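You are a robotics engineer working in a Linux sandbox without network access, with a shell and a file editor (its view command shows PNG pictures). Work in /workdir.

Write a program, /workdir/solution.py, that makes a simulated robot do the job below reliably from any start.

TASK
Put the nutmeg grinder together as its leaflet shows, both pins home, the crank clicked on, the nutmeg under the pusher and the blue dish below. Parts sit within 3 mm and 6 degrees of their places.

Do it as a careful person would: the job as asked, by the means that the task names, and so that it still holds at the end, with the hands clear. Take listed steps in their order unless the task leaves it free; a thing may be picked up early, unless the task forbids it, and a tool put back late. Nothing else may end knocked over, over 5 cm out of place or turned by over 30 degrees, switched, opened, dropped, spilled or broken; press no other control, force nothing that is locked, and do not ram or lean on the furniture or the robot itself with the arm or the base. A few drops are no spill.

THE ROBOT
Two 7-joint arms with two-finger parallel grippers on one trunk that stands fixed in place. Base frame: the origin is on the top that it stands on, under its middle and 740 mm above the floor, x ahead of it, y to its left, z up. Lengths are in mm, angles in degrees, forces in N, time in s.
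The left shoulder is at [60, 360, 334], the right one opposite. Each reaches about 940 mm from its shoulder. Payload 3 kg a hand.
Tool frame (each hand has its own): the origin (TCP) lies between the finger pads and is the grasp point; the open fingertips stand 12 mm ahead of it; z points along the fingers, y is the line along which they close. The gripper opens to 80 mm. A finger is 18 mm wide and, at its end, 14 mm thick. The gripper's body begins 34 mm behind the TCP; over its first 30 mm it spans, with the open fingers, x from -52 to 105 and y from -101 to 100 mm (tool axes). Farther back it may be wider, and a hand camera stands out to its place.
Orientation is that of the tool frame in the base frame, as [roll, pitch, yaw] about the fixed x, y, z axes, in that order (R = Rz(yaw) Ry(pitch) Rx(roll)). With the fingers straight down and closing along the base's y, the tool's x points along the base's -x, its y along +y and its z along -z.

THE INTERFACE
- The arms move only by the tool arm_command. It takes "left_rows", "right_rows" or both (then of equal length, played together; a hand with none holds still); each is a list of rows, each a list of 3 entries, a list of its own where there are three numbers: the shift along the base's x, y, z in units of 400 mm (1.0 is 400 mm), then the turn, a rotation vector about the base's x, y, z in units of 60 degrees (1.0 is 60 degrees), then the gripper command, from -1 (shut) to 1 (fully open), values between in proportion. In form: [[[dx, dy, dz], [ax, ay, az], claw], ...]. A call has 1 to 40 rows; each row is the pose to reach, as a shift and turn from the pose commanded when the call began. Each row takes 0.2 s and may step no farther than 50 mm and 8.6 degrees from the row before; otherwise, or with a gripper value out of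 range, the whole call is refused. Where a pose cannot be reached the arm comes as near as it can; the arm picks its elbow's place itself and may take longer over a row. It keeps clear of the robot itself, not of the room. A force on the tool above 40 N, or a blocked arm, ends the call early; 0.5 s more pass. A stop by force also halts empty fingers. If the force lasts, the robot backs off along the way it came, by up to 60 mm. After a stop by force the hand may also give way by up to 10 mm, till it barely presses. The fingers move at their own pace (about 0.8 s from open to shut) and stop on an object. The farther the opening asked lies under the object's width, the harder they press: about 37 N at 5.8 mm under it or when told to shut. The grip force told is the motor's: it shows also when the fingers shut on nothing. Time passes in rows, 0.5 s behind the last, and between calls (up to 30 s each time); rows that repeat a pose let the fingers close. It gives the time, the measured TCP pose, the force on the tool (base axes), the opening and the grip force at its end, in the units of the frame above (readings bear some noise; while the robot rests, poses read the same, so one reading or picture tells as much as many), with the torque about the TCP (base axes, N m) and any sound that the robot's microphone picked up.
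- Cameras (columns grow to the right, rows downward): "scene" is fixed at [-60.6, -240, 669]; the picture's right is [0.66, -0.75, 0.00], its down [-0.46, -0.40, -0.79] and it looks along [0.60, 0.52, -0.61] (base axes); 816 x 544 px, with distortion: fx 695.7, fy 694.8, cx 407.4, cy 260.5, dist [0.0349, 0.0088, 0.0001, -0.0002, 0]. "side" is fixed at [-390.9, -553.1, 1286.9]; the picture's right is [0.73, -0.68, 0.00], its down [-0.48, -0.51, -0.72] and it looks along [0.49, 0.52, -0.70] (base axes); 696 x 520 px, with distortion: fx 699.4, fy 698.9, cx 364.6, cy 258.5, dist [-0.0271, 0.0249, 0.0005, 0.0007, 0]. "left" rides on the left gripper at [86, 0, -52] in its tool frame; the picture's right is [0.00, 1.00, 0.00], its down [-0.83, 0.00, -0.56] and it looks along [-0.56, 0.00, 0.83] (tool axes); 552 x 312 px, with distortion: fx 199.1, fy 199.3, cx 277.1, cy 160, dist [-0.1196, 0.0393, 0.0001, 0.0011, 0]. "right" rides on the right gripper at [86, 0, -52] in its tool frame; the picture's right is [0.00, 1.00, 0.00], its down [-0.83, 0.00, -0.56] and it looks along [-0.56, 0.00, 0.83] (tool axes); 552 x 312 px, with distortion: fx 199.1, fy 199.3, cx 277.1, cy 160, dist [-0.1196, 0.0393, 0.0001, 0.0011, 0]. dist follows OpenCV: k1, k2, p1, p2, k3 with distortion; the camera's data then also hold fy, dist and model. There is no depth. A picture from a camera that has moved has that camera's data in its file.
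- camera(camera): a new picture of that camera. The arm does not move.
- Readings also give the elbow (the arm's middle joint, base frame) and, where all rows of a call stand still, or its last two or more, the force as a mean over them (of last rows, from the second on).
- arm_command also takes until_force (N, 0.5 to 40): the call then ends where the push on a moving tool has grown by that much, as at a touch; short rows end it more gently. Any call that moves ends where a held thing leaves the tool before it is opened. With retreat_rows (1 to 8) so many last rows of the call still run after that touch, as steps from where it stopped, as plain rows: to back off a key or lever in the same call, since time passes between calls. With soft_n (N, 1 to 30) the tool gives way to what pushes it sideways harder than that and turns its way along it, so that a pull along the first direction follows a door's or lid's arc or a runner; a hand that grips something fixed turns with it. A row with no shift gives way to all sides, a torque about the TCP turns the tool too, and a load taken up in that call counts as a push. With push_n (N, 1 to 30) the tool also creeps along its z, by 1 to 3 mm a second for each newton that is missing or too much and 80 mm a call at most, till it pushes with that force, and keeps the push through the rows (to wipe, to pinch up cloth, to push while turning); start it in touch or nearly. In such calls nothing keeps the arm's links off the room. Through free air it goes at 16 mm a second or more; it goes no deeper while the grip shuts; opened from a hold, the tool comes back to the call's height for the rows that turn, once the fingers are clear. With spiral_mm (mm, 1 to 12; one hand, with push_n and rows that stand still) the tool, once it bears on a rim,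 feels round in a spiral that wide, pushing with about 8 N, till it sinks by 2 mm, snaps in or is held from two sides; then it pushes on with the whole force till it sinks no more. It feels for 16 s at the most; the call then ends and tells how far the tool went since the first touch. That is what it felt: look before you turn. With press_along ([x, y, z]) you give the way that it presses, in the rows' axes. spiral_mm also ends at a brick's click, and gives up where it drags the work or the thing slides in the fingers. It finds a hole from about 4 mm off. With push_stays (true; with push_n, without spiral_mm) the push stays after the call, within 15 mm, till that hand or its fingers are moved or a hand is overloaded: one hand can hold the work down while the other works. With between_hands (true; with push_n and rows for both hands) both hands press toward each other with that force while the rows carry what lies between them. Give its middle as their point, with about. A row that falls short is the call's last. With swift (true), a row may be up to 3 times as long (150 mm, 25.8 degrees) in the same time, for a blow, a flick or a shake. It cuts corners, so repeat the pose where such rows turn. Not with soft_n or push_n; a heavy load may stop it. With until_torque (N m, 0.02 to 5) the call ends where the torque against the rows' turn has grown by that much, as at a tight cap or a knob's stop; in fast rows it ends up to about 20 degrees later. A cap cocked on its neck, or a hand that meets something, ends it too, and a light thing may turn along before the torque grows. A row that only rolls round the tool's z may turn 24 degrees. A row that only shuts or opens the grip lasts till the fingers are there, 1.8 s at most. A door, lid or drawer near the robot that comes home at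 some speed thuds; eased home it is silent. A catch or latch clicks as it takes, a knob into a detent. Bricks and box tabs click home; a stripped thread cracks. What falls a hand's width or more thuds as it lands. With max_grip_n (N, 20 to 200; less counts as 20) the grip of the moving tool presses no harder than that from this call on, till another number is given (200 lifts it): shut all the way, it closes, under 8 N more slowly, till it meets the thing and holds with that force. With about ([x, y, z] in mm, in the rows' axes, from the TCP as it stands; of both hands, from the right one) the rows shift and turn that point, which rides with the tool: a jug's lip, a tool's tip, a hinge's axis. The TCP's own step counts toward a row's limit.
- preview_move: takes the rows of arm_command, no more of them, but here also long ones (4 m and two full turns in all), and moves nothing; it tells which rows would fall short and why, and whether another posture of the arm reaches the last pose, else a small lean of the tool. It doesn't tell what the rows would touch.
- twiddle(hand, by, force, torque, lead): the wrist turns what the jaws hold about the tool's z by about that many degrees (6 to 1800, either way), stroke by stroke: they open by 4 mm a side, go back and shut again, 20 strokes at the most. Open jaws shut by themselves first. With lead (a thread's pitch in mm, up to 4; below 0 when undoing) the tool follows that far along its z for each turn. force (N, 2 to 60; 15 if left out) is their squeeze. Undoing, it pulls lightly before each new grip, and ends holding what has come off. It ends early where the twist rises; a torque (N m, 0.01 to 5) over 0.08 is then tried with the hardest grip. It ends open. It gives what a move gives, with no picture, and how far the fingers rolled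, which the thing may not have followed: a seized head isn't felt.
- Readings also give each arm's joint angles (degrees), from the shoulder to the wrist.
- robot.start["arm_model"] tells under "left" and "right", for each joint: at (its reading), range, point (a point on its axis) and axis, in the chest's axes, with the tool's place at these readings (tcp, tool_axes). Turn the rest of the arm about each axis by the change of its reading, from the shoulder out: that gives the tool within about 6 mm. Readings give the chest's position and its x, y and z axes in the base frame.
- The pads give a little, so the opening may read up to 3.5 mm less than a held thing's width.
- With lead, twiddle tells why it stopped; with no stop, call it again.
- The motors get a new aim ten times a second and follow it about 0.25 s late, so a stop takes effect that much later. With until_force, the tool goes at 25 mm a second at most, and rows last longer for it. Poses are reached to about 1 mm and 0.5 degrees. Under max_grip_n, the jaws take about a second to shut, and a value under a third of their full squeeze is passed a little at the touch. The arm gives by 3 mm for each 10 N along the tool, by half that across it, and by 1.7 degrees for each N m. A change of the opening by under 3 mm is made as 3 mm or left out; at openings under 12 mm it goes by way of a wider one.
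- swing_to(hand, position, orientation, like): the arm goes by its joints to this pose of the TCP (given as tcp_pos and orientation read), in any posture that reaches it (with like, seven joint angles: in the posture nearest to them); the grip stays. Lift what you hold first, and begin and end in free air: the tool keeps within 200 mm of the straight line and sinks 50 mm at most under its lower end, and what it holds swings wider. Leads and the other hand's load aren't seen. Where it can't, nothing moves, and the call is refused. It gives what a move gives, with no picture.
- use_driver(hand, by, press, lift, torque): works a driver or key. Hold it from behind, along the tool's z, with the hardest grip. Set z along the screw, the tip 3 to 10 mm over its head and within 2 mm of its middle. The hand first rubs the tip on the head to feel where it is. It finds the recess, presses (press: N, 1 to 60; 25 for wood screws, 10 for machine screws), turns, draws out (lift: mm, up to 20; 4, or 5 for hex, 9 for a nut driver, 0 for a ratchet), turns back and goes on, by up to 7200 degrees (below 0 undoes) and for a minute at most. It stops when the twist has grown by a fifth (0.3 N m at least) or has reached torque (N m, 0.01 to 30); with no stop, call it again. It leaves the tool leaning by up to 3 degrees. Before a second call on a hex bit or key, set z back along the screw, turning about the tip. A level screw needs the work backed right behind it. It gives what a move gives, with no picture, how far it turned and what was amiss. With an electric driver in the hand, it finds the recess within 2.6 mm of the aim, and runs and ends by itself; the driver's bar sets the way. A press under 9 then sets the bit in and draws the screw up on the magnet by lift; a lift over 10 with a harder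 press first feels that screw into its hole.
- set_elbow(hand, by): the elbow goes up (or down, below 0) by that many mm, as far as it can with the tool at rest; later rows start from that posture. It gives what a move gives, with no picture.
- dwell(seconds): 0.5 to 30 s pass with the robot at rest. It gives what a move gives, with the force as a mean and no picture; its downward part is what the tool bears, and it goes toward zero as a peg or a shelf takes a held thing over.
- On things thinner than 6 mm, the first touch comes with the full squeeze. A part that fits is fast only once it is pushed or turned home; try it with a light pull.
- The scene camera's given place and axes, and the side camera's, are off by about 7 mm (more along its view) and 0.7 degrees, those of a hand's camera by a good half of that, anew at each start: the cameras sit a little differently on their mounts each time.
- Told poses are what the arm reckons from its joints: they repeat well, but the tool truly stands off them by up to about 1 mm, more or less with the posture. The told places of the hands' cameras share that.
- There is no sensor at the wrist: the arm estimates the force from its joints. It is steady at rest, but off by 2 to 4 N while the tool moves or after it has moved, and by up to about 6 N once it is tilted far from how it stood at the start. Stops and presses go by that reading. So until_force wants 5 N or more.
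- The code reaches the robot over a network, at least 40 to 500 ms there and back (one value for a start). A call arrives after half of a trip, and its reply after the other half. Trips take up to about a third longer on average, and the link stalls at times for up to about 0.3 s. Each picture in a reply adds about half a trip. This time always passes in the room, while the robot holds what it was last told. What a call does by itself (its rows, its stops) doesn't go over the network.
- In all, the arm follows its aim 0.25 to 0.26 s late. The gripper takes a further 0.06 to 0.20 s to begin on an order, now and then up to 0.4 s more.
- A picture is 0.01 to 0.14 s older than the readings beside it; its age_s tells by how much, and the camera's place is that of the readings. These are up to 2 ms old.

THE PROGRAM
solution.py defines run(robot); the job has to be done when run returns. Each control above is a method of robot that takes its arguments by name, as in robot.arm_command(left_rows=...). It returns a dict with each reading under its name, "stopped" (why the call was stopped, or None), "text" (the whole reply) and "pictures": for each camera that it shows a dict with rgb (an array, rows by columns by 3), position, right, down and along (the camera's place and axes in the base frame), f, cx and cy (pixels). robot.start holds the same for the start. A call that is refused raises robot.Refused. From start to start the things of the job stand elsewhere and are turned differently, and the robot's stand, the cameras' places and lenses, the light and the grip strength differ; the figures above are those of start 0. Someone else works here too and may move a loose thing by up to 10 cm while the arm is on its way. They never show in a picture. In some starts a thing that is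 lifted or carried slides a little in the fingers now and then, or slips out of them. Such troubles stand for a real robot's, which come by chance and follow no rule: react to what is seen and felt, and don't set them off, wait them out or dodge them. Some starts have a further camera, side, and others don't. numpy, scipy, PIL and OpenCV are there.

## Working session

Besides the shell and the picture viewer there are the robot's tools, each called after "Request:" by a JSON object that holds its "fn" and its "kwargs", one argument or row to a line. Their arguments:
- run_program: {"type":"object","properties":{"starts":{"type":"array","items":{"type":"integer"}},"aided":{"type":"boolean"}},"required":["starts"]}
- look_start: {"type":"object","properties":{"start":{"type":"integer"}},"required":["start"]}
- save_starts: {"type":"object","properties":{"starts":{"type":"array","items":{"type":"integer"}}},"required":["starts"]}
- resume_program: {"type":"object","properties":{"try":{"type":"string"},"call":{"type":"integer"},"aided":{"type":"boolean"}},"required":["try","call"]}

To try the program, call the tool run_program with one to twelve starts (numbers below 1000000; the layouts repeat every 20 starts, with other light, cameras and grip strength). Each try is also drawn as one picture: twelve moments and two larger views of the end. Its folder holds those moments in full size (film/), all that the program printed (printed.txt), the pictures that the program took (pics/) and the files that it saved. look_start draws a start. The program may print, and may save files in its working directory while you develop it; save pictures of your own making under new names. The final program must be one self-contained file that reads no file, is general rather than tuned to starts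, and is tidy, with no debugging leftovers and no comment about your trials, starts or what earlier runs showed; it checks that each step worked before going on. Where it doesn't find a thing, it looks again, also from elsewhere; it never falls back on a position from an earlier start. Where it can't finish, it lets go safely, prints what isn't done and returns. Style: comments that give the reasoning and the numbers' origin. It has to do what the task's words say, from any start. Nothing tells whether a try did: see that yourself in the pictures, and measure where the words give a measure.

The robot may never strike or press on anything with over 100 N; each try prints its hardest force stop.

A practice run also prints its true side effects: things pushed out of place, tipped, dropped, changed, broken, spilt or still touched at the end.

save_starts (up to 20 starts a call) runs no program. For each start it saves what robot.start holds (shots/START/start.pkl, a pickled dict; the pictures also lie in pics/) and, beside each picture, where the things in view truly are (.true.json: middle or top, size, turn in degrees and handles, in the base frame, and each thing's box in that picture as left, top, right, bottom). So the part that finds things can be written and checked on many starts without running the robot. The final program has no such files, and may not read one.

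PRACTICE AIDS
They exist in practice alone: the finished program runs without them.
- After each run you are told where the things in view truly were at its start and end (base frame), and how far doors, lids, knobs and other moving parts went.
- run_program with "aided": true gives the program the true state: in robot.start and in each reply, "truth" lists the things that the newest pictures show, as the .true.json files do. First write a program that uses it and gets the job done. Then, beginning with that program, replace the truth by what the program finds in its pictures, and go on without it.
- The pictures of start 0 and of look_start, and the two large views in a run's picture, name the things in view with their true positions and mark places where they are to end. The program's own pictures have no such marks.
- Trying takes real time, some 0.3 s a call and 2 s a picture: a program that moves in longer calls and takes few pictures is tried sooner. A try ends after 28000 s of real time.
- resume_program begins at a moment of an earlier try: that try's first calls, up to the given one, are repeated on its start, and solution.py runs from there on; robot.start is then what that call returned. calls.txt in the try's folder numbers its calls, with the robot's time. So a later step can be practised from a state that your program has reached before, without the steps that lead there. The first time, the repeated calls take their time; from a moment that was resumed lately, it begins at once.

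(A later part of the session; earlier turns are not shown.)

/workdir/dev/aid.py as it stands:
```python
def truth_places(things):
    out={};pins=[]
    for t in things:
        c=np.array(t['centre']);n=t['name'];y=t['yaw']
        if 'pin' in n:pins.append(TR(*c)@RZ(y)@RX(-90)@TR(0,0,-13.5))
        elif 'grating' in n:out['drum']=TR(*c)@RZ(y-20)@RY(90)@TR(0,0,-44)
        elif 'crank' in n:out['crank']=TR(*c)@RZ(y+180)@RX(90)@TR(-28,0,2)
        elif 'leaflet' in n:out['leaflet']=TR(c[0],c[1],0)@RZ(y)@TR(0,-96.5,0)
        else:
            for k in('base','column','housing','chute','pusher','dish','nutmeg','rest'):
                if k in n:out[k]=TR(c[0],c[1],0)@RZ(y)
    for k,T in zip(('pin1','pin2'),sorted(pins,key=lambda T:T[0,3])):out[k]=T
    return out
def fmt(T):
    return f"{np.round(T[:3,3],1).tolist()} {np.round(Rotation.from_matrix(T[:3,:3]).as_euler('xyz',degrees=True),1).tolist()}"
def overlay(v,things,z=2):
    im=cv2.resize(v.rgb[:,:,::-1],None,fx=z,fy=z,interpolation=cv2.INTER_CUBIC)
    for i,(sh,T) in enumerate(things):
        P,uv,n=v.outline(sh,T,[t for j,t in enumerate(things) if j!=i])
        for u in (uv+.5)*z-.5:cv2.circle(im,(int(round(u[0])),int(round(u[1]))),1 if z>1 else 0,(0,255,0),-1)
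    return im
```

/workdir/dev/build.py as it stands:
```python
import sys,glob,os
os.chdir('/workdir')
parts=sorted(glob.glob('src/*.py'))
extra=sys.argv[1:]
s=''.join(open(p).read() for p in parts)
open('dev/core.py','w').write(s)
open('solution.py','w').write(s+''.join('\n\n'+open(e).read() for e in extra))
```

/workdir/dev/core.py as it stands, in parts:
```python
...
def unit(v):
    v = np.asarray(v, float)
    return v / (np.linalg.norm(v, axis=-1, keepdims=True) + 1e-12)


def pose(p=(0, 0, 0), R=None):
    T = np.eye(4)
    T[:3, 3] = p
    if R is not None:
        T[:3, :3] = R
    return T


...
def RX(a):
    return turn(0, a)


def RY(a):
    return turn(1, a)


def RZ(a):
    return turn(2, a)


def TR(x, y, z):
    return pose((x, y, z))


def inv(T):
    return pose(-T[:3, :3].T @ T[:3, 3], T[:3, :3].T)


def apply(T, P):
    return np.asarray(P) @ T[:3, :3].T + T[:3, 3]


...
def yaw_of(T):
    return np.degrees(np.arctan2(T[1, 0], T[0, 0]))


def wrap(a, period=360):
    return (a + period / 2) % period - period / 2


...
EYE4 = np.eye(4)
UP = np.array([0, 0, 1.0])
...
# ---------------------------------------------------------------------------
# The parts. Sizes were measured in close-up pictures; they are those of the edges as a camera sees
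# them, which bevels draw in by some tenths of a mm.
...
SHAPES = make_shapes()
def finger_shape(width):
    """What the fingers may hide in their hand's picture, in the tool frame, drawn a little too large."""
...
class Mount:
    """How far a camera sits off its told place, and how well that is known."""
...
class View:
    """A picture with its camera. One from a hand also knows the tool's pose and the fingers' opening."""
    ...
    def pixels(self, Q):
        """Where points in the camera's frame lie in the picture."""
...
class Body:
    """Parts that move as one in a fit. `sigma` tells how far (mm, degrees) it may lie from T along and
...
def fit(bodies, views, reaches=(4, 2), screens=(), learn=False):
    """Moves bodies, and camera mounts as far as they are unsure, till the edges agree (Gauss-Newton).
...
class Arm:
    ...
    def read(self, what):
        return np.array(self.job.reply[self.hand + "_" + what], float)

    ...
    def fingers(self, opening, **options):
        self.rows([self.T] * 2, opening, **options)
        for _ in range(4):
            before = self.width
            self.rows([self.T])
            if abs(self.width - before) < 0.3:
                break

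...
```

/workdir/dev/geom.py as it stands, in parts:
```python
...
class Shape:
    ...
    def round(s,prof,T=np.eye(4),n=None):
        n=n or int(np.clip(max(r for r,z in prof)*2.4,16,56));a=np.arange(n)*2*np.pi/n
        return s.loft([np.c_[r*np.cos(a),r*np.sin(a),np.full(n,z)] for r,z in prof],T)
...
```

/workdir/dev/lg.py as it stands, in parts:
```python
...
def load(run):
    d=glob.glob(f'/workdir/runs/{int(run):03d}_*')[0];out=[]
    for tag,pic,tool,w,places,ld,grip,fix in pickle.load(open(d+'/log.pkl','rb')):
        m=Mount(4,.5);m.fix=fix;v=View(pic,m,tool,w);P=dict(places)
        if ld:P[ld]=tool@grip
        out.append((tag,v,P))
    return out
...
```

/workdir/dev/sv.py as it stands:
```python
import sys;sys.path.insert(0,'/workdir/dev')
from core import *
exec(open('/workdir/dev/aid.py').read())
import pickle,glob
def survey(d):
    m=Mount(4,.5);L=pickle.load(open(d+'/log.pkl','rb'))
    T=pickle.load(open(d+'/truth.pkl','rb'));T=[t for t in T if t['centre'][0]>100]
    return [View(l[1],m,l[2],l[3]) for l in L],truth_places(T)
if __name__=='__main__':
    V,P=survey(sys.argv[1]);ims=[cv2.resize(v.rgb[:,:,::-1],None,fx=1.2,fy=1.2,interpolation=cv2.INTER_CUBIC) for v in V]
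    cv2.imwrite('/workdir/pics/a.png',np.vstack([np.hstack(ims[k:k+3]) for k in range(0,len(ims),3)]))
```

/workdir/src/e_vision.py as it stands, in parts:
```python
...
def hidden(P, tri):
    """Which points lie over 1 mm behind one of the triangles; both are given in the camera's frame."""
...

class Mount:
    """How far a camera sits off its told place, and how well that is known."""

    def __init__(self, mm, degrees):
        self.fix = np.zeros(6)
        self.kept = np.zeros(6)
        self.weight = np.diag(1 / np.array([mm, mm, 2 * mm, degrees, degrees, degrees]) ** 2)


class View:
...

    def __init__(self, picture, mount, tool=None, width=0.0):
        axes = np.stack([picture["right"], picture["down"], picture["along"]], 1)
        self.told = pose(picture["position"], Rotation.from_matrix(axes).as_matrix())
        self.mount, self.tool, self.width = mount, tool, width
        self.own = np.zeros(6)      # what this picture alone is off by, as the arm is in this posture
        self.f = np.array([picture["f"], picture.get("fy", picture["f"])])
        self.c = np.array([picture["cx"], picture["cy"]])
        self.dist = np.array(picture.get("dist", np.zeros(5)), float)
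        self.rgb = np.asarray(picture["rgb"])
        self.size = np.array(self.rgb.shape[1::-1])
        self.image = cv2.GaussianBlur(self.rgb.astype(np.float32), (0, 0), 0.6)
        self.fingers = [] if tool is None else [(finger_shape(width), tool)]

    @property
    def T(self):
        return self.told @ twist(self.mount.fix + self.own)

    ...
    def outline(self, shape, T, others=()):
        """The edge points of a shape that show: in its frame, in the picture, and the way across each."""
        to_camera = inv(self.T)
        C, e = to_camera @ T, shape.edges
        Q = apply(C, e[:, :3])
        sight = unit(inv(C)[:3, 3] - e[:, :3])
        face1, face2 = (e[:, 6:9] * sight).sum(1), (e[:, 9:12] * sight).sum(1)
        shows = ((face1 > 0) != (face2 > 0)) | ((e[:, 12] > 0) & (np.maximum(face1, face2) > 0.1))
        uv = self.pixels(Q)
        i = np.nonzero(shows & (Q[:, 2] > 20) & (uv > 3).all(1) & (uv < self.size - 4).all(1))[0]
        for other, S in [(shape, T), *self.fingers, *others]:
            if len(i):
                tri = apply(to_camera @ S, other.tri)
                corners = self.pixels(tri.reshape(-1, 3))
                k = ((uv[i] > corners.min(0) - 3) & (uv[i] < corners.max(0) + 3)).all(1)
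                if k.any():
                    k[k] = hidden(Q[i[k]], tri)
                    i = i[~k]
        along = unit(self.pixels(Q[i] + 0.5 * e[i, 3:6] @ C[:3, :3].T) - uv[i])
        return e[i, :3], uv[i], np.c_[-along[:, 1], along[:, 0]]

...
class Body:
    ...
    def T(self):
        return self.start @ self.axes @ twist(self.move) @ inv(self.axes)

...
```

View /workdir/pics/a.png

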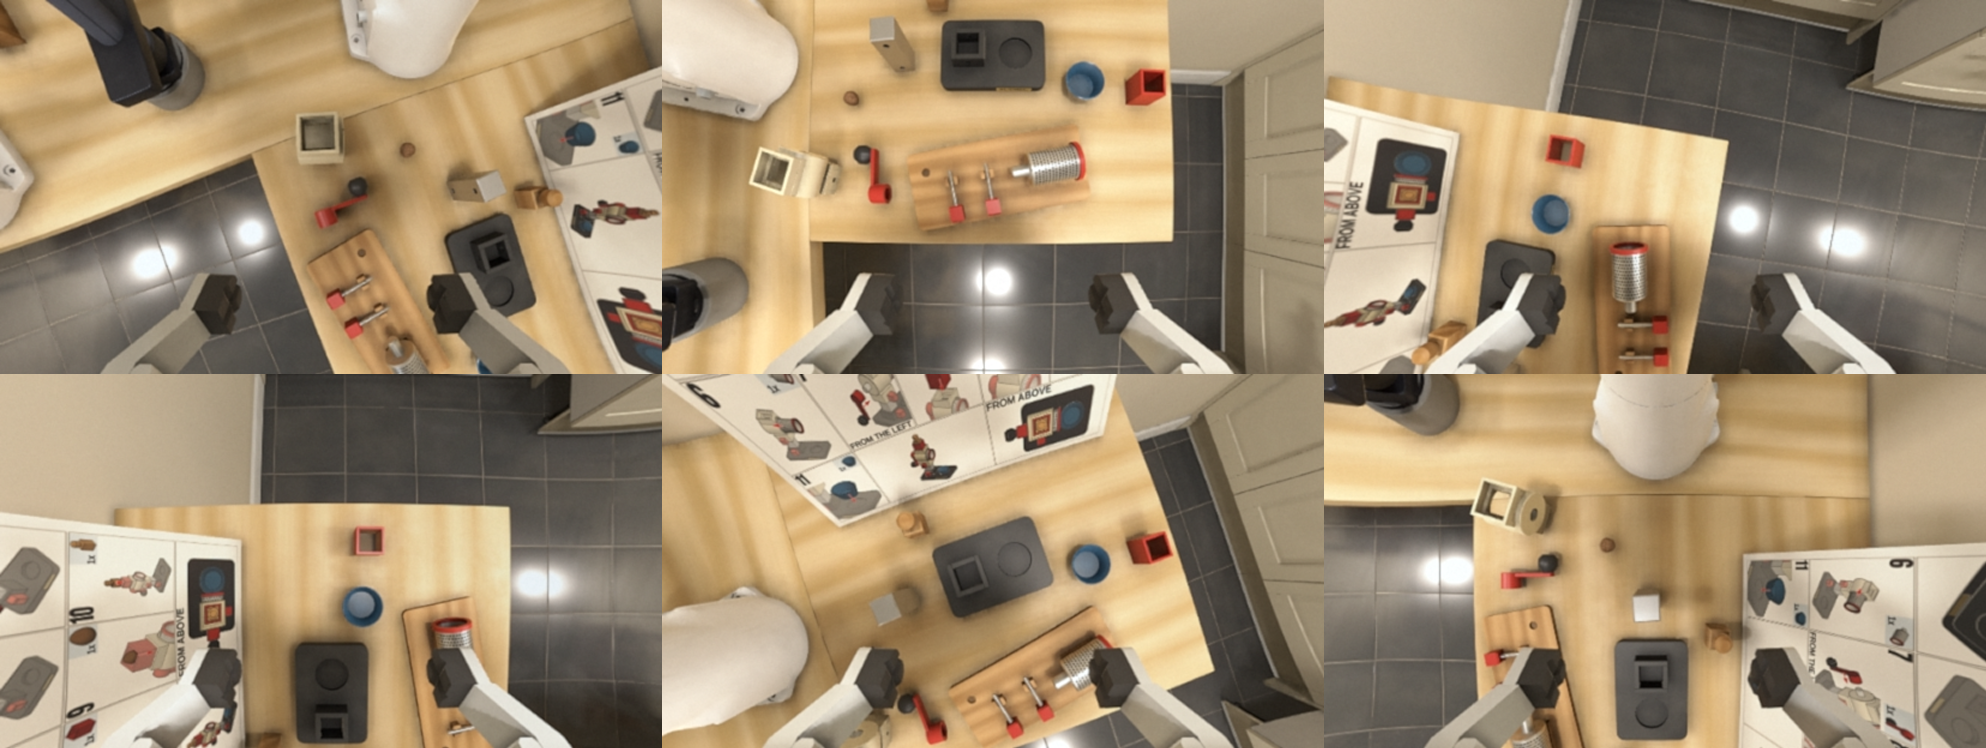

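View /workdir/start0/pics/000_scene.png

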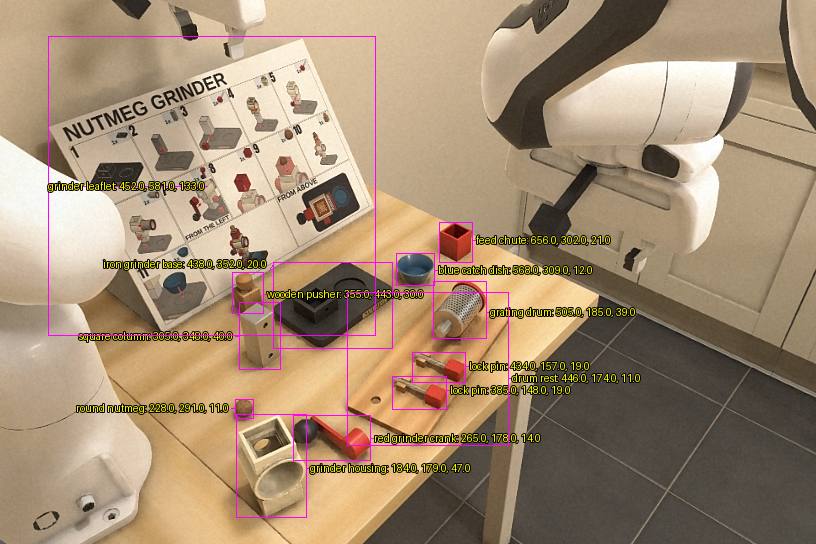

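```bash
cd /workdir; cat > dev/t4.py <<'E'
from sv import *
D=sorted(glob.glob('/workdir/runs/02[345]_start*'),key=lambda d:int(d.split('start')[1]))
out={}
for d in D:
    s=int(d.split('start')[1]);V,P=survey(d)
    names=['base','column','housing','chute','pusher','dish','pin1','pin2','drum','crank','nutmeg','rest']
    miss=[n for n in names+['leaflet'] if n not in P]
    B=[Body([(n,EYE4)],P[n],(1,1,0,0,0,1)) for n in names if n in P]
    fit(B,V,(12,8,4,2),learn=True)
    print(s,len(V),miss,V[0].mount.fix.round(1),[round(b.score,2) for b in B],'leaf',round(yaw_of(P['leaflet'])),P['leaflet'][:2,3].round())
    out[s]=(d,V[0].mount.fix.copy(),V[0].mount.weight.copy())
pickle.dump(out,open('/workdir/dev/cal20.pkl','wb'))
E
python3 dev/build.py; cd dev; time python3 t4.py
```

```text
0 6 [] [ 0.  -2.   4.   0.2  0.2  0.1] [np.float64(0.69), np.float64(0.53), np.float64(0.6), np.float64(0.56), np.float64(0.5), np.float64(0.52), np.float64(0.54), np.float64(0.53), np.float64(0.5), np.float64(0.6), np.float64(0.79), np.float64(0.51)] leaf 0 [452. 484.]
1 6 [] [ 1.5  2.3  1.7 -0.1  0.  -0.3] [np.float64(0.64), np.float64(0.47), np.float64(0.54), np.float64(0.55), np.float64(0.47), np.float64(0.46), np.float64(0.52), np.float64(0.51), np.float64(0.52), np.float64(0.58), np.float64(0.66), np.float64(0.49)] leaf -2 [393. 551.]
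2 6 [] [ 2.7 -1.6  4.4 -0.3 -0.2 -0.1] [np.float64(0.7), np.float64(0.57), np.float64(0.61), np.float64(0.78), np.float64(0.61), np.float64(0.55), np.float64(0.58), np.float64(0.55), np.float64(0.63), np.float64(0.63), np.float64(0.76), np.float64(0.64)] leaf 0 [452. 464.]
3 6 [] [ 0.9  2.  -4.   0.   0.3  0.2] [np.float64(0.63), np.float64(0.52), np.float64(0.54), np.float64(0.59), np.float64(0.52), np.float64(0.48), np.float64(0.51), np.float64(0.54), np.float64(0.58), np.float64(0.62), np.float64(0.75), np.float64(0.49)] leaf 4 [480. 574.]
4 6 [] [ 1.1  1.2 -1.4  0.2 -0.  -0.2] [np.float64(0.68), np.float64(0.55), np.float64(0.64), np.float64(0.69), np.float64(0.58), np.float64(0.54), np.float64(0.57), np.float64(0.56), np.float64(0.62), np.float64(0.63), np.float64(0.79), np.float64(0.6)] leaf 0 [445. 458.]
5 6 [] [ 4.6  3.3  5.5 -0.3  0.  -0.2] [np.float64(0.71), np.float64(0.54), np.float64(0.58), np.float64(0.6), np.float64(0.57), np.float64(0.51), np.float64(0.52), np.float64(0.53), np.float64(0.5), np.float64(0.67), np.float64(0.78), np.float64(0.56)] leaf 2 [401. 480.]
6 6 [] [ 1.4  3.2 -1.7 -0.1  0.  -0.1] [np.float64(0.56), np.float64(0.44), np.float64(0.53), np.float64(0.49), np.float64(0.43), np.float64(0.49), np.float64(0.51), np.float64(0.51), np.float64(0.48), np.float64(0.52), np.float64(0.7), np.float64(0.46)] leaf -2 [465. 478.]
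7 6 [] [ 2.   3.2  1.8 -0.4 -0.1 -0.1] [np.float64(0.65), np.float64(0.51), np.float64(0.6), np.float64(0.51), np.float64(0.48), np.float64(0.47), np.float64(0.54), np.float64(0.53), np.float64(0.47), np.float64(0.63), np.float64(0.71), np.float64(0.48)] leaf 0 [433. 474.]
8 6 [] [ 2.3 -1.4  3.8 -0.5 -0.3 -0.2] [np.float64(0.54), np.float64(0.48), np.float64(0.49), np.float64(0.5), np.float64(0.42), np.float64(0.44), np.float64(0.5), np.float64(0.46), np.float64(0.48), np.float64(0.56), np.float64(0.73), np.float64(0.42)] leaf -3 [421. 577.]
9 6 [] [-1.4 -3.   7.5 -0.  -0.2 -0.4] [np.float64(0.69), np.float64(0.56), np.float64(0.62), np.float64(0.66), np.float64(0.58), np.float64(0.5), np.float64(0.53), np.float64(0.56), np.float64(0.57), np.float64(0.68), np.float64(0.81), np.float64(0.61)] leaf 5 [407. 416.]
10 6 [] [ 3.6  0.2 -1.3  0.2 -0.  -0.1] [np.float64(0.63), np.float64(0.46), np.float64(0.57), np.float64(0.52), np.float64(0.46), np.float64(0.45), np.float64(0.49), np.float64(0.52), np.float64(0.52), np.float64(0.58), np.float64(0.67), np.float64(0.47)] leaf 0 [438. 470.]
11 6 [] [-0.7  4.3 -2.1 -0.   0.1 -0.1] [np.float64(0.65), np.float64(0.51), np.float64(0.58), np.float64(0.65), np.float64(0.53), np.float64(0.57), np.float64(0.53), np.float64(0.56), np.float64(0.59), np.float64(0.64), np.float64(0.79), np.float64(0.57)] leaf 2 [463. 368.]
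12 6 [] [ 1.7 -4.5  3.4  0.2  0.1 -0.1] [np.float64(0.66), np.float64(0.54), np.float64(0.58), np.float64(0.52), np.float64(0.53), np.float64(0.5), np.float64(0.52), np.float64(0.52), np.float64(0.55), np.float64(0.58), np.float64(0.73), np.float64(0.43)] leaf -1 [408. 531.]
13 6 [] [ 1.1  1.1  1.9  0.  -0.3 -0.4] [np.float64(0.66), np.float64(0.47), np.float64(0.56), np.float64(0.53), np.float64(0.48), np.float64(0.44), np.float64(0.56), np.float64(0.51), np.float64(0.53), np.float64(0.6), np.float64(0.72), np.float64(0.5)] leaf 2 [444. 480.]
14 6 [] [-3.  -1.1 -1.1  0.2  0.2  0. ] [np.float64(0.7), np.float64(0.51), np.float64(0.63), np.float64(0.67), np.float64(0.56), np.float64(0.55), np.float64(0.53), np.float64(0.54), np.float64(0.53), np.float64(0.66), np.float64(0.65), np.float64(0.58)] leaf -1 [455. 485.]
15 6 [] [ 1.2 -2.2  8.7  0.2 -0.  -0.1] [np.float64(0.7), np.float64(0.54), np.float64(0.6), np.float64(0.53), np.float64(0.52), np.float64(0.5), np.float64(0.55), np.float64(0.53), np.float64(0.52), np.float64(0.65), np.float64(0.74), np.float64(0.53)] leaf 0 [440. 486.]
16 6 [] [  0.9   0.6 -11.3  -0.5  -0.2   0.3] [np.float64(0.63), np.float64(0.61), np.float64(0.51), np.float64(0.46), np.float64(0.54), np.float64(0.5), np.float64(0.44), np.float64(0.53), np.float64(0.49), np.float64(0.57), np.float64(0.64), np.float64(0.35)] leaf 0 [400. 488.]
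17 6 [] [ 1.5 -2.6 -5.3  0.1 -0.1 -0.1] [np.float64(0.65), np.float64(0.57), np.float64(0.61), np.float64(0.64), np.float64(0.52), np.float64(0.54), np.float64(0.55), np.float64(0.53), np.float64(0.58), np.float64(0.68), np.float64(0.79), np.float64(0.58)] leaf 1 [381. 433.]
18 6 [] [ 0.5  2.1 -0.1  0.1 -0.1  0.2] [np.float64(0.66), np.float64(0.61), np.float64(0.64), np.float64(0.74), np.float64(0.6), np.float64(0.55), np.float64(0.58), np.float64(0.58), np.float64(0.61), np.float64(0.62), np.float64(0.79), np.float64(0.6)] leaf 0 [438. 484.]
19 6 [] [ 0.5 -1.5  2.4 -0.1 -0.   0.1] [np.float64(0.72), np.float64(0.59), np.float64(0.63), np.float64(0.72), np.float64(0.62), np.float64(0.55), np.float64(0.54), np.float64(0.55), np.float64(0.54), np.float64(0.67), np.float64(0.82), np.float64(0.54)] leaf 0 [455. 514.]
real	0m32.194s
user	0m54.908s
sys	0m0.096s
```

```bash
cd /workdir/dev; cat > t5.py <<'E'
from sv import *
C=pickle.load(open('cal20.pkl','rb'))
def cal(s):
    d,fix,w=C[s];V,P=survey(d);m=V[0].mount;m.fix=fix.copy();m.kept=fix.copy();m.weight=w.copy();return V,P
if __name__=='__main__':
    ims=[]
    for s in range(20):
        V,P=cal(s);im=V[1].rgb[:,100:-70,::-1].copy();cv2.putText(im,str(s),(5,20),0,.7,(255,0,255),2);ims.append(im)
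    cv2.imwrite('/workdir/pics/a.png',np.vstack([np.hstack(ims[k:k+5]) for k in range(0,20,5)]))
    ims=[]
    for s in range(20):
        st=pickle.load(open(f'/workdir/shots/{s}/start.pkl','rb'));v=View(st['pictures']['scene'],Mount(1,1));P=cal(s)[1]
        g=np.stack(np.meshgrid(np.arange(-215,215,1.1),[0],np.arange(310,-5,-1.1),indexing='ij'),-1)[:,0].transpose(1,0,2)
        uv=v.pixels(apply(inv(v.T)@P['leaflet']@RX(-30),g)).astype(np.float32)
        im=cv2.remap(v.rgb[:,:,::-1],uv[...,0],uv[...,1],cv2.INTER_CUBIC);cv2.putText(im,str(s),(5,20),0,.7,(255,0,255),2);ims.append(im)
    cv2.imwrite('/workdir/pics/b.png',np.vstack([np.hstack(ims[k:k+5]) for k in range(0,20,5)]))
E
python3 t5.py
```

```text
(no output)
```

View /workdir/pics/a.png

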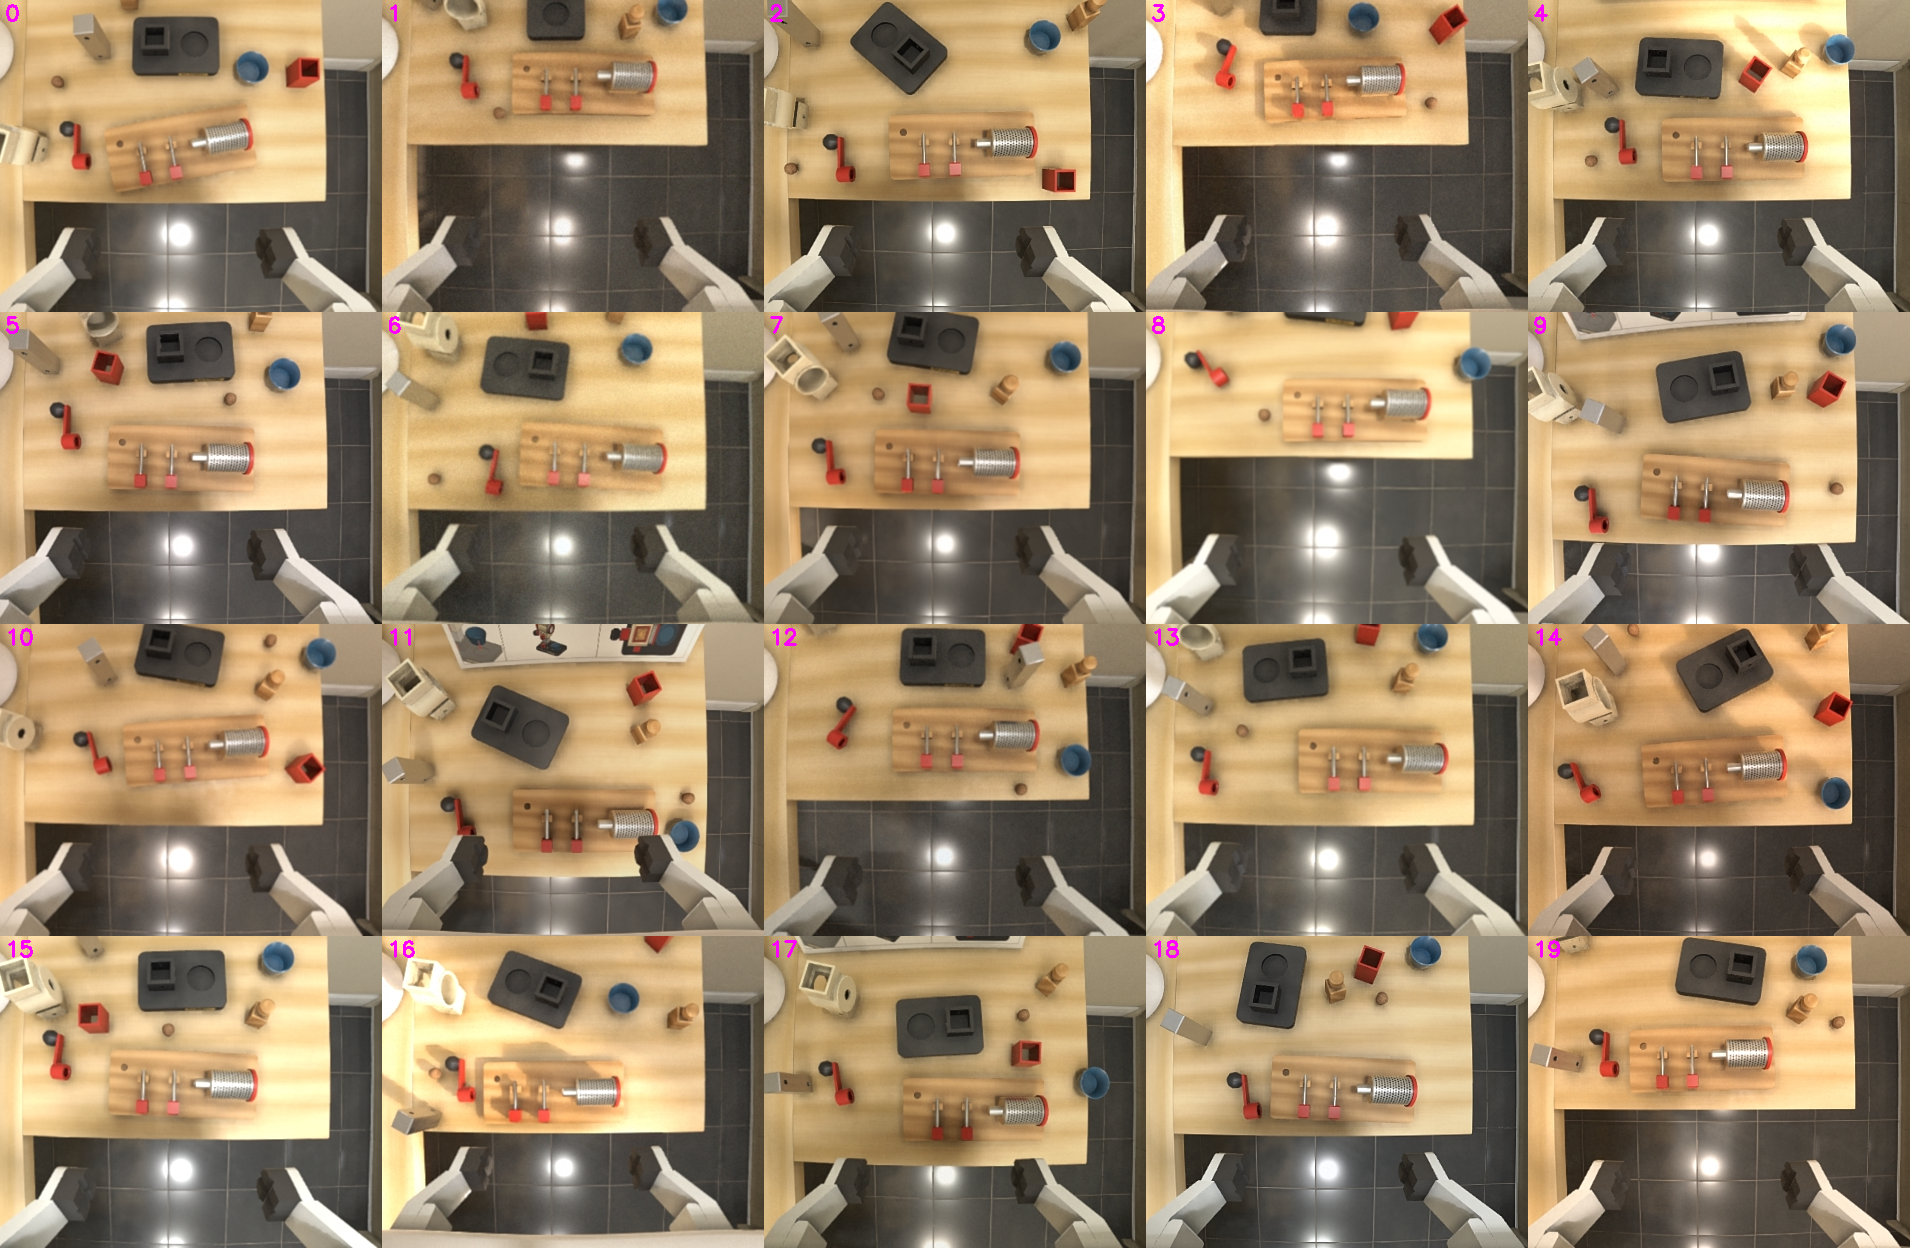

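View /workdir/pics/b.png

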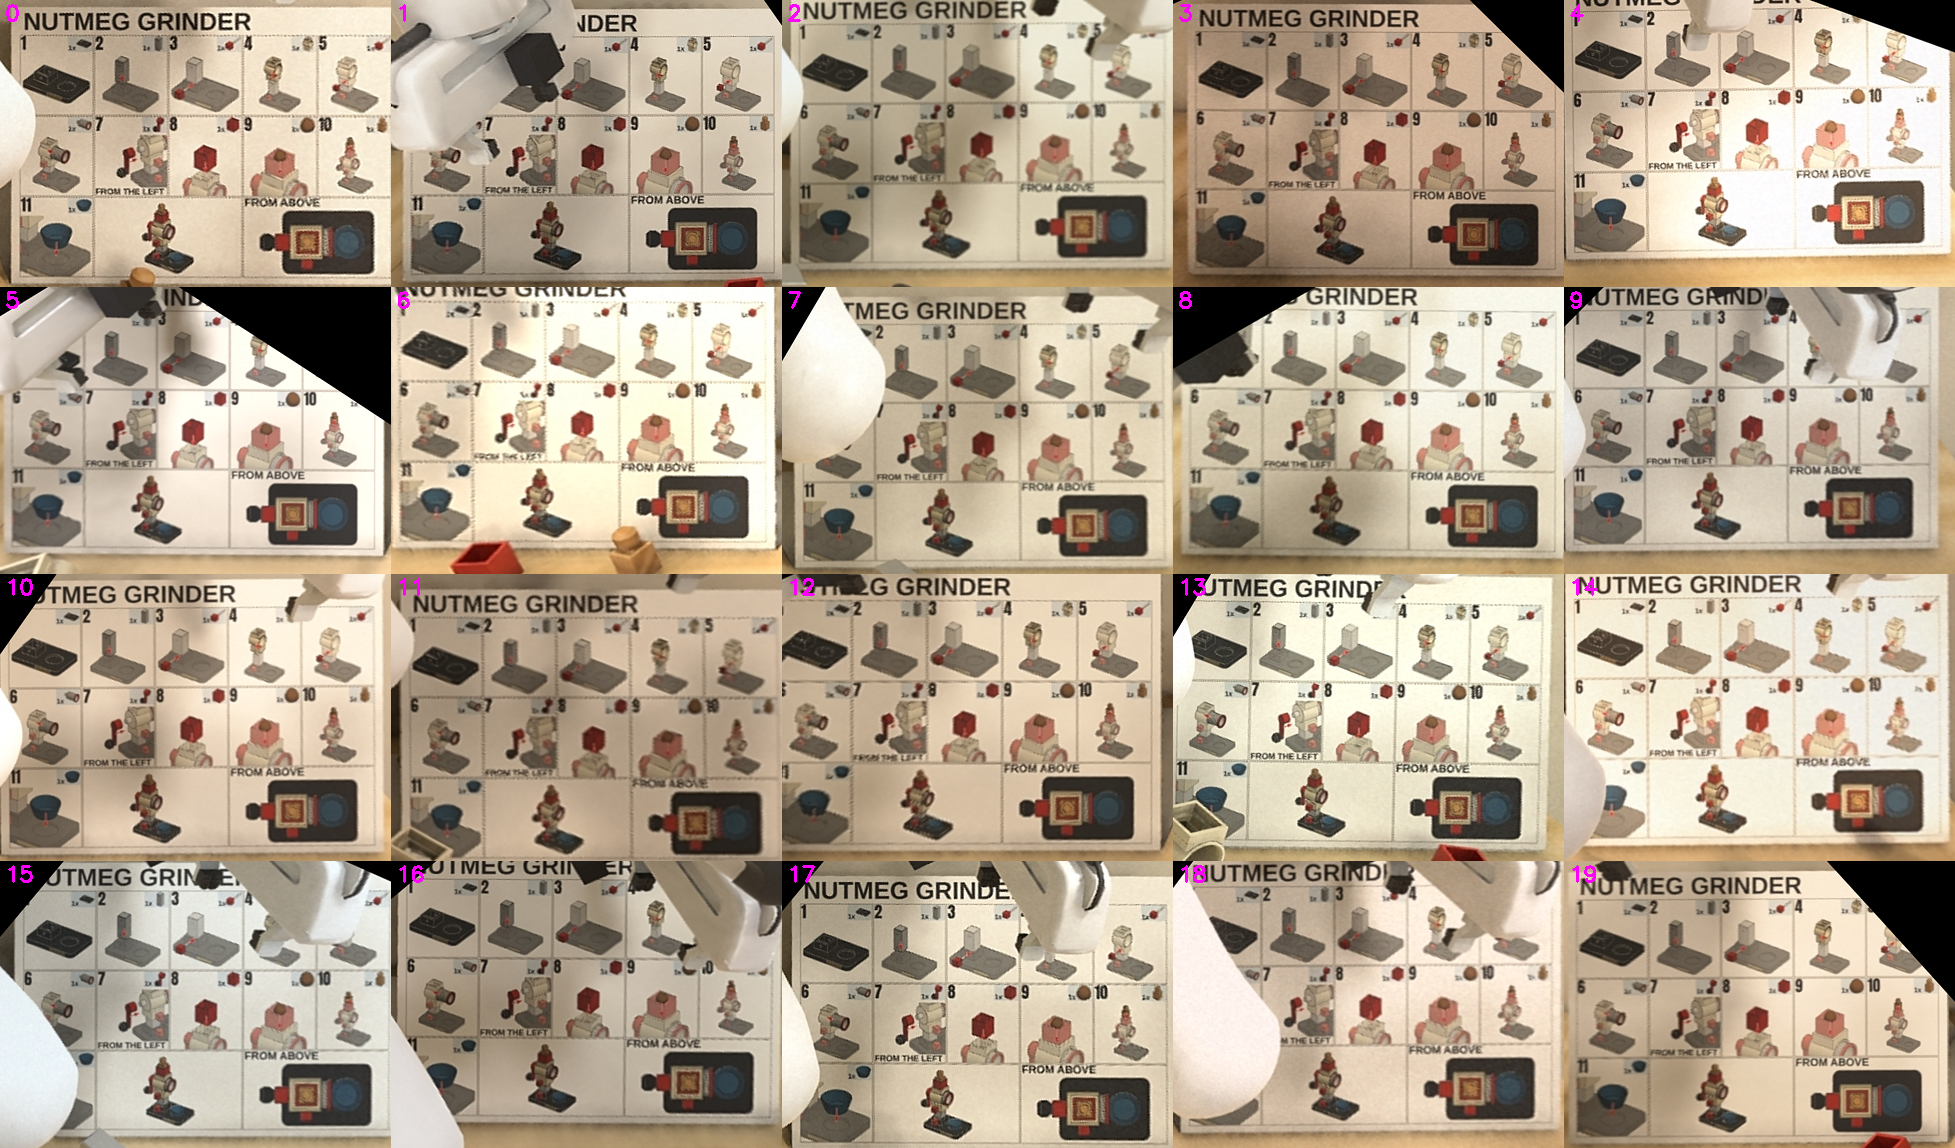

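```bash
cd /workdir; python3 - <<'E'
import re
s=open('src/e_vision.py').read()
s=s.replace('''class Mount:''','''def facing(edges, eye):
    """Which edge points may show from an eye in their own frame: those on the outline, and sharp ones."""
    sight = unit(eye - edges[:, :3])
    one, two = (edges[:, 6:9] * sight).sum(1), (edges[:, 9:12] * sight).sum(1)
    return ((one > 0) != (two > 0)) | ((edges[:, 12] > 0) & (np.maximum(one, two) > 0.1))


class Mount:''')
s=s.replace('''        sight = unit(inv(C)[:3, 3] - e[:, :3])
        face1, face2 = (e[:, 6:9] * sight).sum(1), (e[:, 9:12] * sight).sum(1)
        shows = ((face1 > 0) != (face2 > 0)) | ((e[:, 12] > 0) & (np.maximum(face1, face2) > 0.1))
        uv = self.pixels(Q)
        i = np.nonzero(shows & (Q[:, 2] > 20) & (uv > 3).all(1) & (uv < self.size - 4).all(1))[0]
''','''        uv = self.pixels(Q)
        inside = (Q[:, 2] > 20) & (uv > 3).all(1) & (uv < self.size - 4).all(1)
        i = np.nonzero(inside & facing(e, inv(C)[:3, 3]))[0]
''')
open('src/e_vision.py','w').write(s)
E
cat > src/f_find.py <<'E'


# ---------------------------------------------------------------------------
# Finding: pictures are laid onto level slices over the table, where a part's edges agree at their height
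# ---------------------------------------------------------------------------

CELL, LEVEL = 2.5, 5.0      # mm across and up; a picture from 350 mm has 1.8 mm a pixel


def tints(image):
    """How red, blue, dark grey and pale each pixel is, from 0 to 1. Ratios hold in any light; wood, which
    is nearest to red, has more green than blue."""
    r, g, b = np.moveaxis(image, -1, 0)
    total = r + g + b + 30
    grey = (0.13 - np.abs(r - b) / total) / 0.05
    return np.clip([((r - 2 * g + b) / total - 0.05) / 0.1, ((b - r) / total - 0.03) / 0.08,
                    np.minimum(grey, (450 - total) / 100), np.minimum(grey + 0.5, (total - 300) / 100)], 0, 1)


RED, BLUE, DARK, PALE = range(4)
# Points inside a part, with the colour that is seen there from any side.
PAINT = {
    "base": [(DARK, x, y, 14) for x in (-55, 0, 55) for y in (-35, 35)],
    "pin": [(RED, 0, 0, -11)],
    "crank": [(RED, 0, 0, 11), (DARK, 55.5, 0, -14)],
    "chute": [(RED, x, y, 21) for x in (-14, 14) for y in (-14, 14)],
    "dish": [(BLUE, x, y, 10) for x in (-12, 12) for y in (-12, 12)],
    "leaflet": [(PALE, x, 6, 10) for x in range(-195, 196, 30)],
}


class Slices:
    """What some views show of a patch of the table, slice by slice.

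    An edge is a complex number whose angle is twice the edge's: so its two sides count alike, while
    edges that cross, as in clutter, cancel. `slack` (mm) widens the edges for cameras that are unsure."""

    def __init__(self, views, low, high, slack):
        self.views, self.low, self.slack, self.done = views, np.array(low, float), slack, {}
        self.grid = np.stack(np.meshgrid(np.arange(low[0], high[0], CELL), np.arange(low[1], high[1], CELL), [0.0]),
                             -1)[:, :, 0]

    def __getitem__(self, level):
        if level not in self.done:
            edges, colours, count = 0, 0, 0.5       # half a blank view, so that one view alone counts less
            for view in self.views:
                Q = apply(inv(view.T), self.grid + UP * level * LEVEL)
                u, v = np.moveaxis(view.pixels(Q).astype(np.float32), -1, 0)
                image = cv2.remap(view.image, u, v, cv2.INTER_LINEAR, borderMode=cv2.BORDER_REPLICATE)
                seen = cv2.remap(view.free, u, v, cv2.INTER_NEAREST) * (Q[..., 2] > 20)
                slope = (cv2.Sobel(image, -1, 1, 0) + 1j * cv2.Sobel(image, -1, 0, 1)) / 8
                edge = (slope * slope).sum(2) * 100 / (image.mean(2) + 10)
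                size = np.sqrt(np.abs(edge)) + 1e-6
                edges, colours, count = edges + seen * edge / size / (size + 8), colours + seen * tints(image), count + seen
            layers = np.stack([edges.real, edges.imag, *colours]) / count
            self.done[level] = [cv2.GaussianBlur(a.astype(np.float32), (0, 0), self.slack / CELL) for a in layers]
        return self.done[level]

    def gather(self, terms):
        """For each place of a thing, the weighted sum of layers at points that go with it."""
        total = np.zeros(self.grid.shape[:2], np.float32)
        rows, columns = total.shape
        for layer, weight, (x, y, z) in terms:
            i, j = int(round(y / CELL)), int(round(x / CELL))
            if abs(i) < rows and abs(j) < columns:
                part = total[max(-i, 0):rows - max(i, 0), max(-j, 0):columns - max(j, 0)]
                part += weight * self[int(round(z / LEVEL))][layer][max(i, 0):rows + min(i, 0), max(j, 0):columns + min(j, 0)]
        return total

    def guesses(self, name, lying, period, count):
        """The likeliest poses of a part that rests as `lying` does; it looks the same every `period` degrees."""
        shape, eye = SHAPES[name], TR(0, 0, 400) @ RX(180)
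        C = inv(eye) @ lying
        e = shape.edges[facing(shape.edges, inv(C)[:3, 3])]
        e = e[~hidden(apply(C, e[:, :3]), apply(C, shape.tri))]
        P, d = apply(lying, e[:, :3]), e[:, 3:6] @ lying[:3, :3].T
        keep = np.nonzero((np.abs(d[:, 2]) < 0.9) & (P[:, 2] < 100))[0]
        keep = np.random.default_rng(0).permutation(keep)[:90]
        P, across = P[keep], -unit(d[keep, :2]).view(complex)[:, 0] ** 2
        paint = np.array(PAINT.get(name.strip("12"), np.zeros((0, 4))))
        # From one turn to the next, the farthest point goes by two cells.
        yaws = np.linspace(0, period, int(np.radians(period) * np.hypot(*P.T[:2]).max() / (2 * CELL)) + 1, False)
        best, best_yaw = np.full(self.grid.shape[:2], -1.0), np.zeros(self.grid.shape[:2])
        for yaw in yaws:
            Q, w = apply(RZ(yaw), P), across * np.exp(2j * np.radians(yaw)) / len(P)
            score = self.gather([(0, float(a.real), p) for a, p in zip(w, Q)] + [(1, float(a.imag), p) for a, p in zip(w, Q)])
            if len(paint):
                spots = apply(RZ(yaw) @ lying, paint[:, 1:])
                score *= self.gather([(2 + int(c), 1 / len(paint), p) for c, p in zip(paint[:, 0], spots)])
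            best_yaw[score > best] = yaw
            best = np.maximum(best, score)
        i, j = np.nonzero(best >= cv2.dilate(best, np.ones((7, 7))))
        return [(best[i[k], j[k]], pose(self.grid[i[k], j[k]]) @ RZ(best_yaw[i[k], j[k]]) @ lying)
                for k in np.argsort(-best[i, j])[:count]]
E
python3 - <<'E'
s=open('/workdir/src/e_vision.py').read()
s=s.replace('''        self.fingers = [] if tool is None else [(finger_shape(width), tool)]
''','''        self.fingers = [(finger_shape(width), tool)]
        self.free = np.pad(np.ones(self.size[::-1] - 4, np.uint8), 2)       # pixels that no finger covers
        for corners in self.pixels(apply(inv(self.told) @ tool, self.fingers[0][0].tri)):
            cv2.fillConvexPoly(self.free, corners.astype(np.int32), 0)
        self.free = cv2.erode(self.free, np.ones((9, 9)))
''').replace("def __init__(self, picture, mount, tool=None, width=0.0):","def __init__(self, picture, mount, tool, width):")
open('/workdir/src/e_vision.py','w').write(s)
E
python3 dev/build.py; cd dev; cat > t6.py <<'E'
from t5 import *
import time
LY={'base':(EYE4,360),'rest':(EYE4,360),'leaflet':(EYE4,360),'column':(EYE4,90),'housing':(EYE4,360),'chute':(EYE4,90),'pusher':(EYE4,90),'dish':(EYE4,1),'nutmeg':(EYE4,1),
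 'pin1':(TR(0,0,19)@RX(-90),360),'drum':(TR(0,0,39)@RY(90)@TR(0,0,-44),360),'crank':(TR(0,0,14)@RX(90)@TR(-28,0,2),360)}
for s in map(int,sys.argv[2:]):
    V,P=cal(s);raw=sys.argv[1]=='raw'
    if raw:V[0].mount.fix[:]=0
    t=time.time();S=Slices(V,(100,-30),(800,700),3.5 if raw else 1.5);o=[]
    for n,(L,per) in LY.items():
        if raw and n not in('base','rest','leaflet','dish'):continue
        g=S.guesses(n,L,per,8)
        r=[k for k,(sc,T) in enumerate(g) if min(np.linalg.norm(T[:3,3]-P[m][:3,3]) for m in([n,'pin2'] if n=='pin1' else [n]))<(12 if raw else 7)]
        w=[sc for k,(sc,T) in enumerate(g) if k not in r]
        o.append(f"{n} {r} {g[r[0]][0] if r else 0:.2f}/{w[0]:.2f}"+(f" y{wrap(yaw_of(g[r[0]][1]@inv(P[n])),per):.0f}" if r and per>1 else ''))
    print(s,round(time.time()-t),' | '.join(o))
E
export OMP_NUM_THREADS=1 OPENBLAS_NUM_THREADS=1; python3 t6.py cal 0 6 8 16 & python3 t6.py raw 0 6 8 16 9 15; wait
```

```text
0 7 base [0] 0.51/0.20 y0 | rest [2] 0.41/0.46 y-0 | leaflet [0] 0.41/0.29 y0 | column [0] 0.51/0.37 y-3 | housing [0] 0.41/0.21 y5 | chute [0] 0.46/0.10 y0 | pusher [2] 0.25/0.32 y-12 | dish [0] 0.39/0.03 | nutmeg [0] 0.52/0.38 | pin1 [0, 1] 0.32/0.23 y1 | drum [0] 0.30/0.28 y-2 | crank [0] 0.43/0.17 y0
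6 6 base [0] 0.45/0.17 y-1 | rest [1] 0.42/0.42 y1 | leaflet [0] 0.42/0.29 y-1 | column [1] 0.38/0.40 y2 | housing [0] 0.44/0.20 y4 | chute [0] 0.46/0.08 y-2 | pusher [3] 0.23/0.26 y-12 | dish [0] 0.35/0.03 | nutmeg [0] 0.50/0.40 | pin1 [0, 1] 0.33/0.25 y3 | drum [0] 0.35/0.27 y-1 | crank [0] 0.40/0.15 y-1
8 7 base [0] 0.48/0.19 y0 | rest [0] 0.45/0.41 y1 | leaflet [0] 0.41/0.31 y-1 | column [0] 0.42/0.34 y-4 | housing [0] 0.37/0.22 y87 | chute [0] 0.51/0.08 y0 | pusher [3] 0.20/0.27 y-7 | dish [0] 0.33/0.05 | nutmeg [0] 0.56/0.43 | pin1 [0, 2] 0.28/0.27 y-1 | drum [0] 0.33/0.27 y2 | crank [0] 0.41/0.16 y-3
16 6 base [0] 0.45/0.19 y1 | rest [0] 0.46/0.42 y-1 | leaflet [0] 0.44/0.35 y0 | column [0] 0.46/0.33 y1 | housing [0] 0.39/0.21 y179 | chute [0] 0.39/0.09 y0 | pusher [0] 0.27/0.25 y4 | dish [0] 0.39/0.04 | nutmeg [1] 0.36/0.37 | pin1 [0, 1] 0.29/0.21 y-1 | drum [1] 0.28/0.30 y2 | crank [0] 0.40/0.18 y0
0 5 base [0] 0.40/0.16 y0 | rest [1] 0.34/0.37 y-0 | leaflet [0] 0.33/0.23 y0 | dish [0] 0.30/0.02
6 5 base [0] 0.33/0.12 y-1 | rest [2] 0.33/0.34 y1 | leaflet [0] 0.32/0.24 y-1 | dish [0] 0.27/0.03
8 4 base [0] 0.38/0.16 y-3 | rest [1] 0.36/0.38 y1 | leaflet [0] 0.35/0.28 y0 | dish [0] 0.27/0.04
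16 5 base [0] 0.25/0.13 y1 | rest [0] 0.36/0.32 y-1 | leaflet [0] 0.31/0.25 y0 | dish [0] 0.24/0.04
9 5 base [0] 0.36/0.16 y-2 | rest [1] 0.35/0.35 y-3 | leaflet [0] 0.35/0.27 y-1 | dish [0] 0.24/0.02
15 5 base [0] 0.35/0.14 y-2 | rest [0] 0.34/0.31 y-0 | leaflet [0] 0.34/0.25 y0 | dish [0] 0.33/0.03
```

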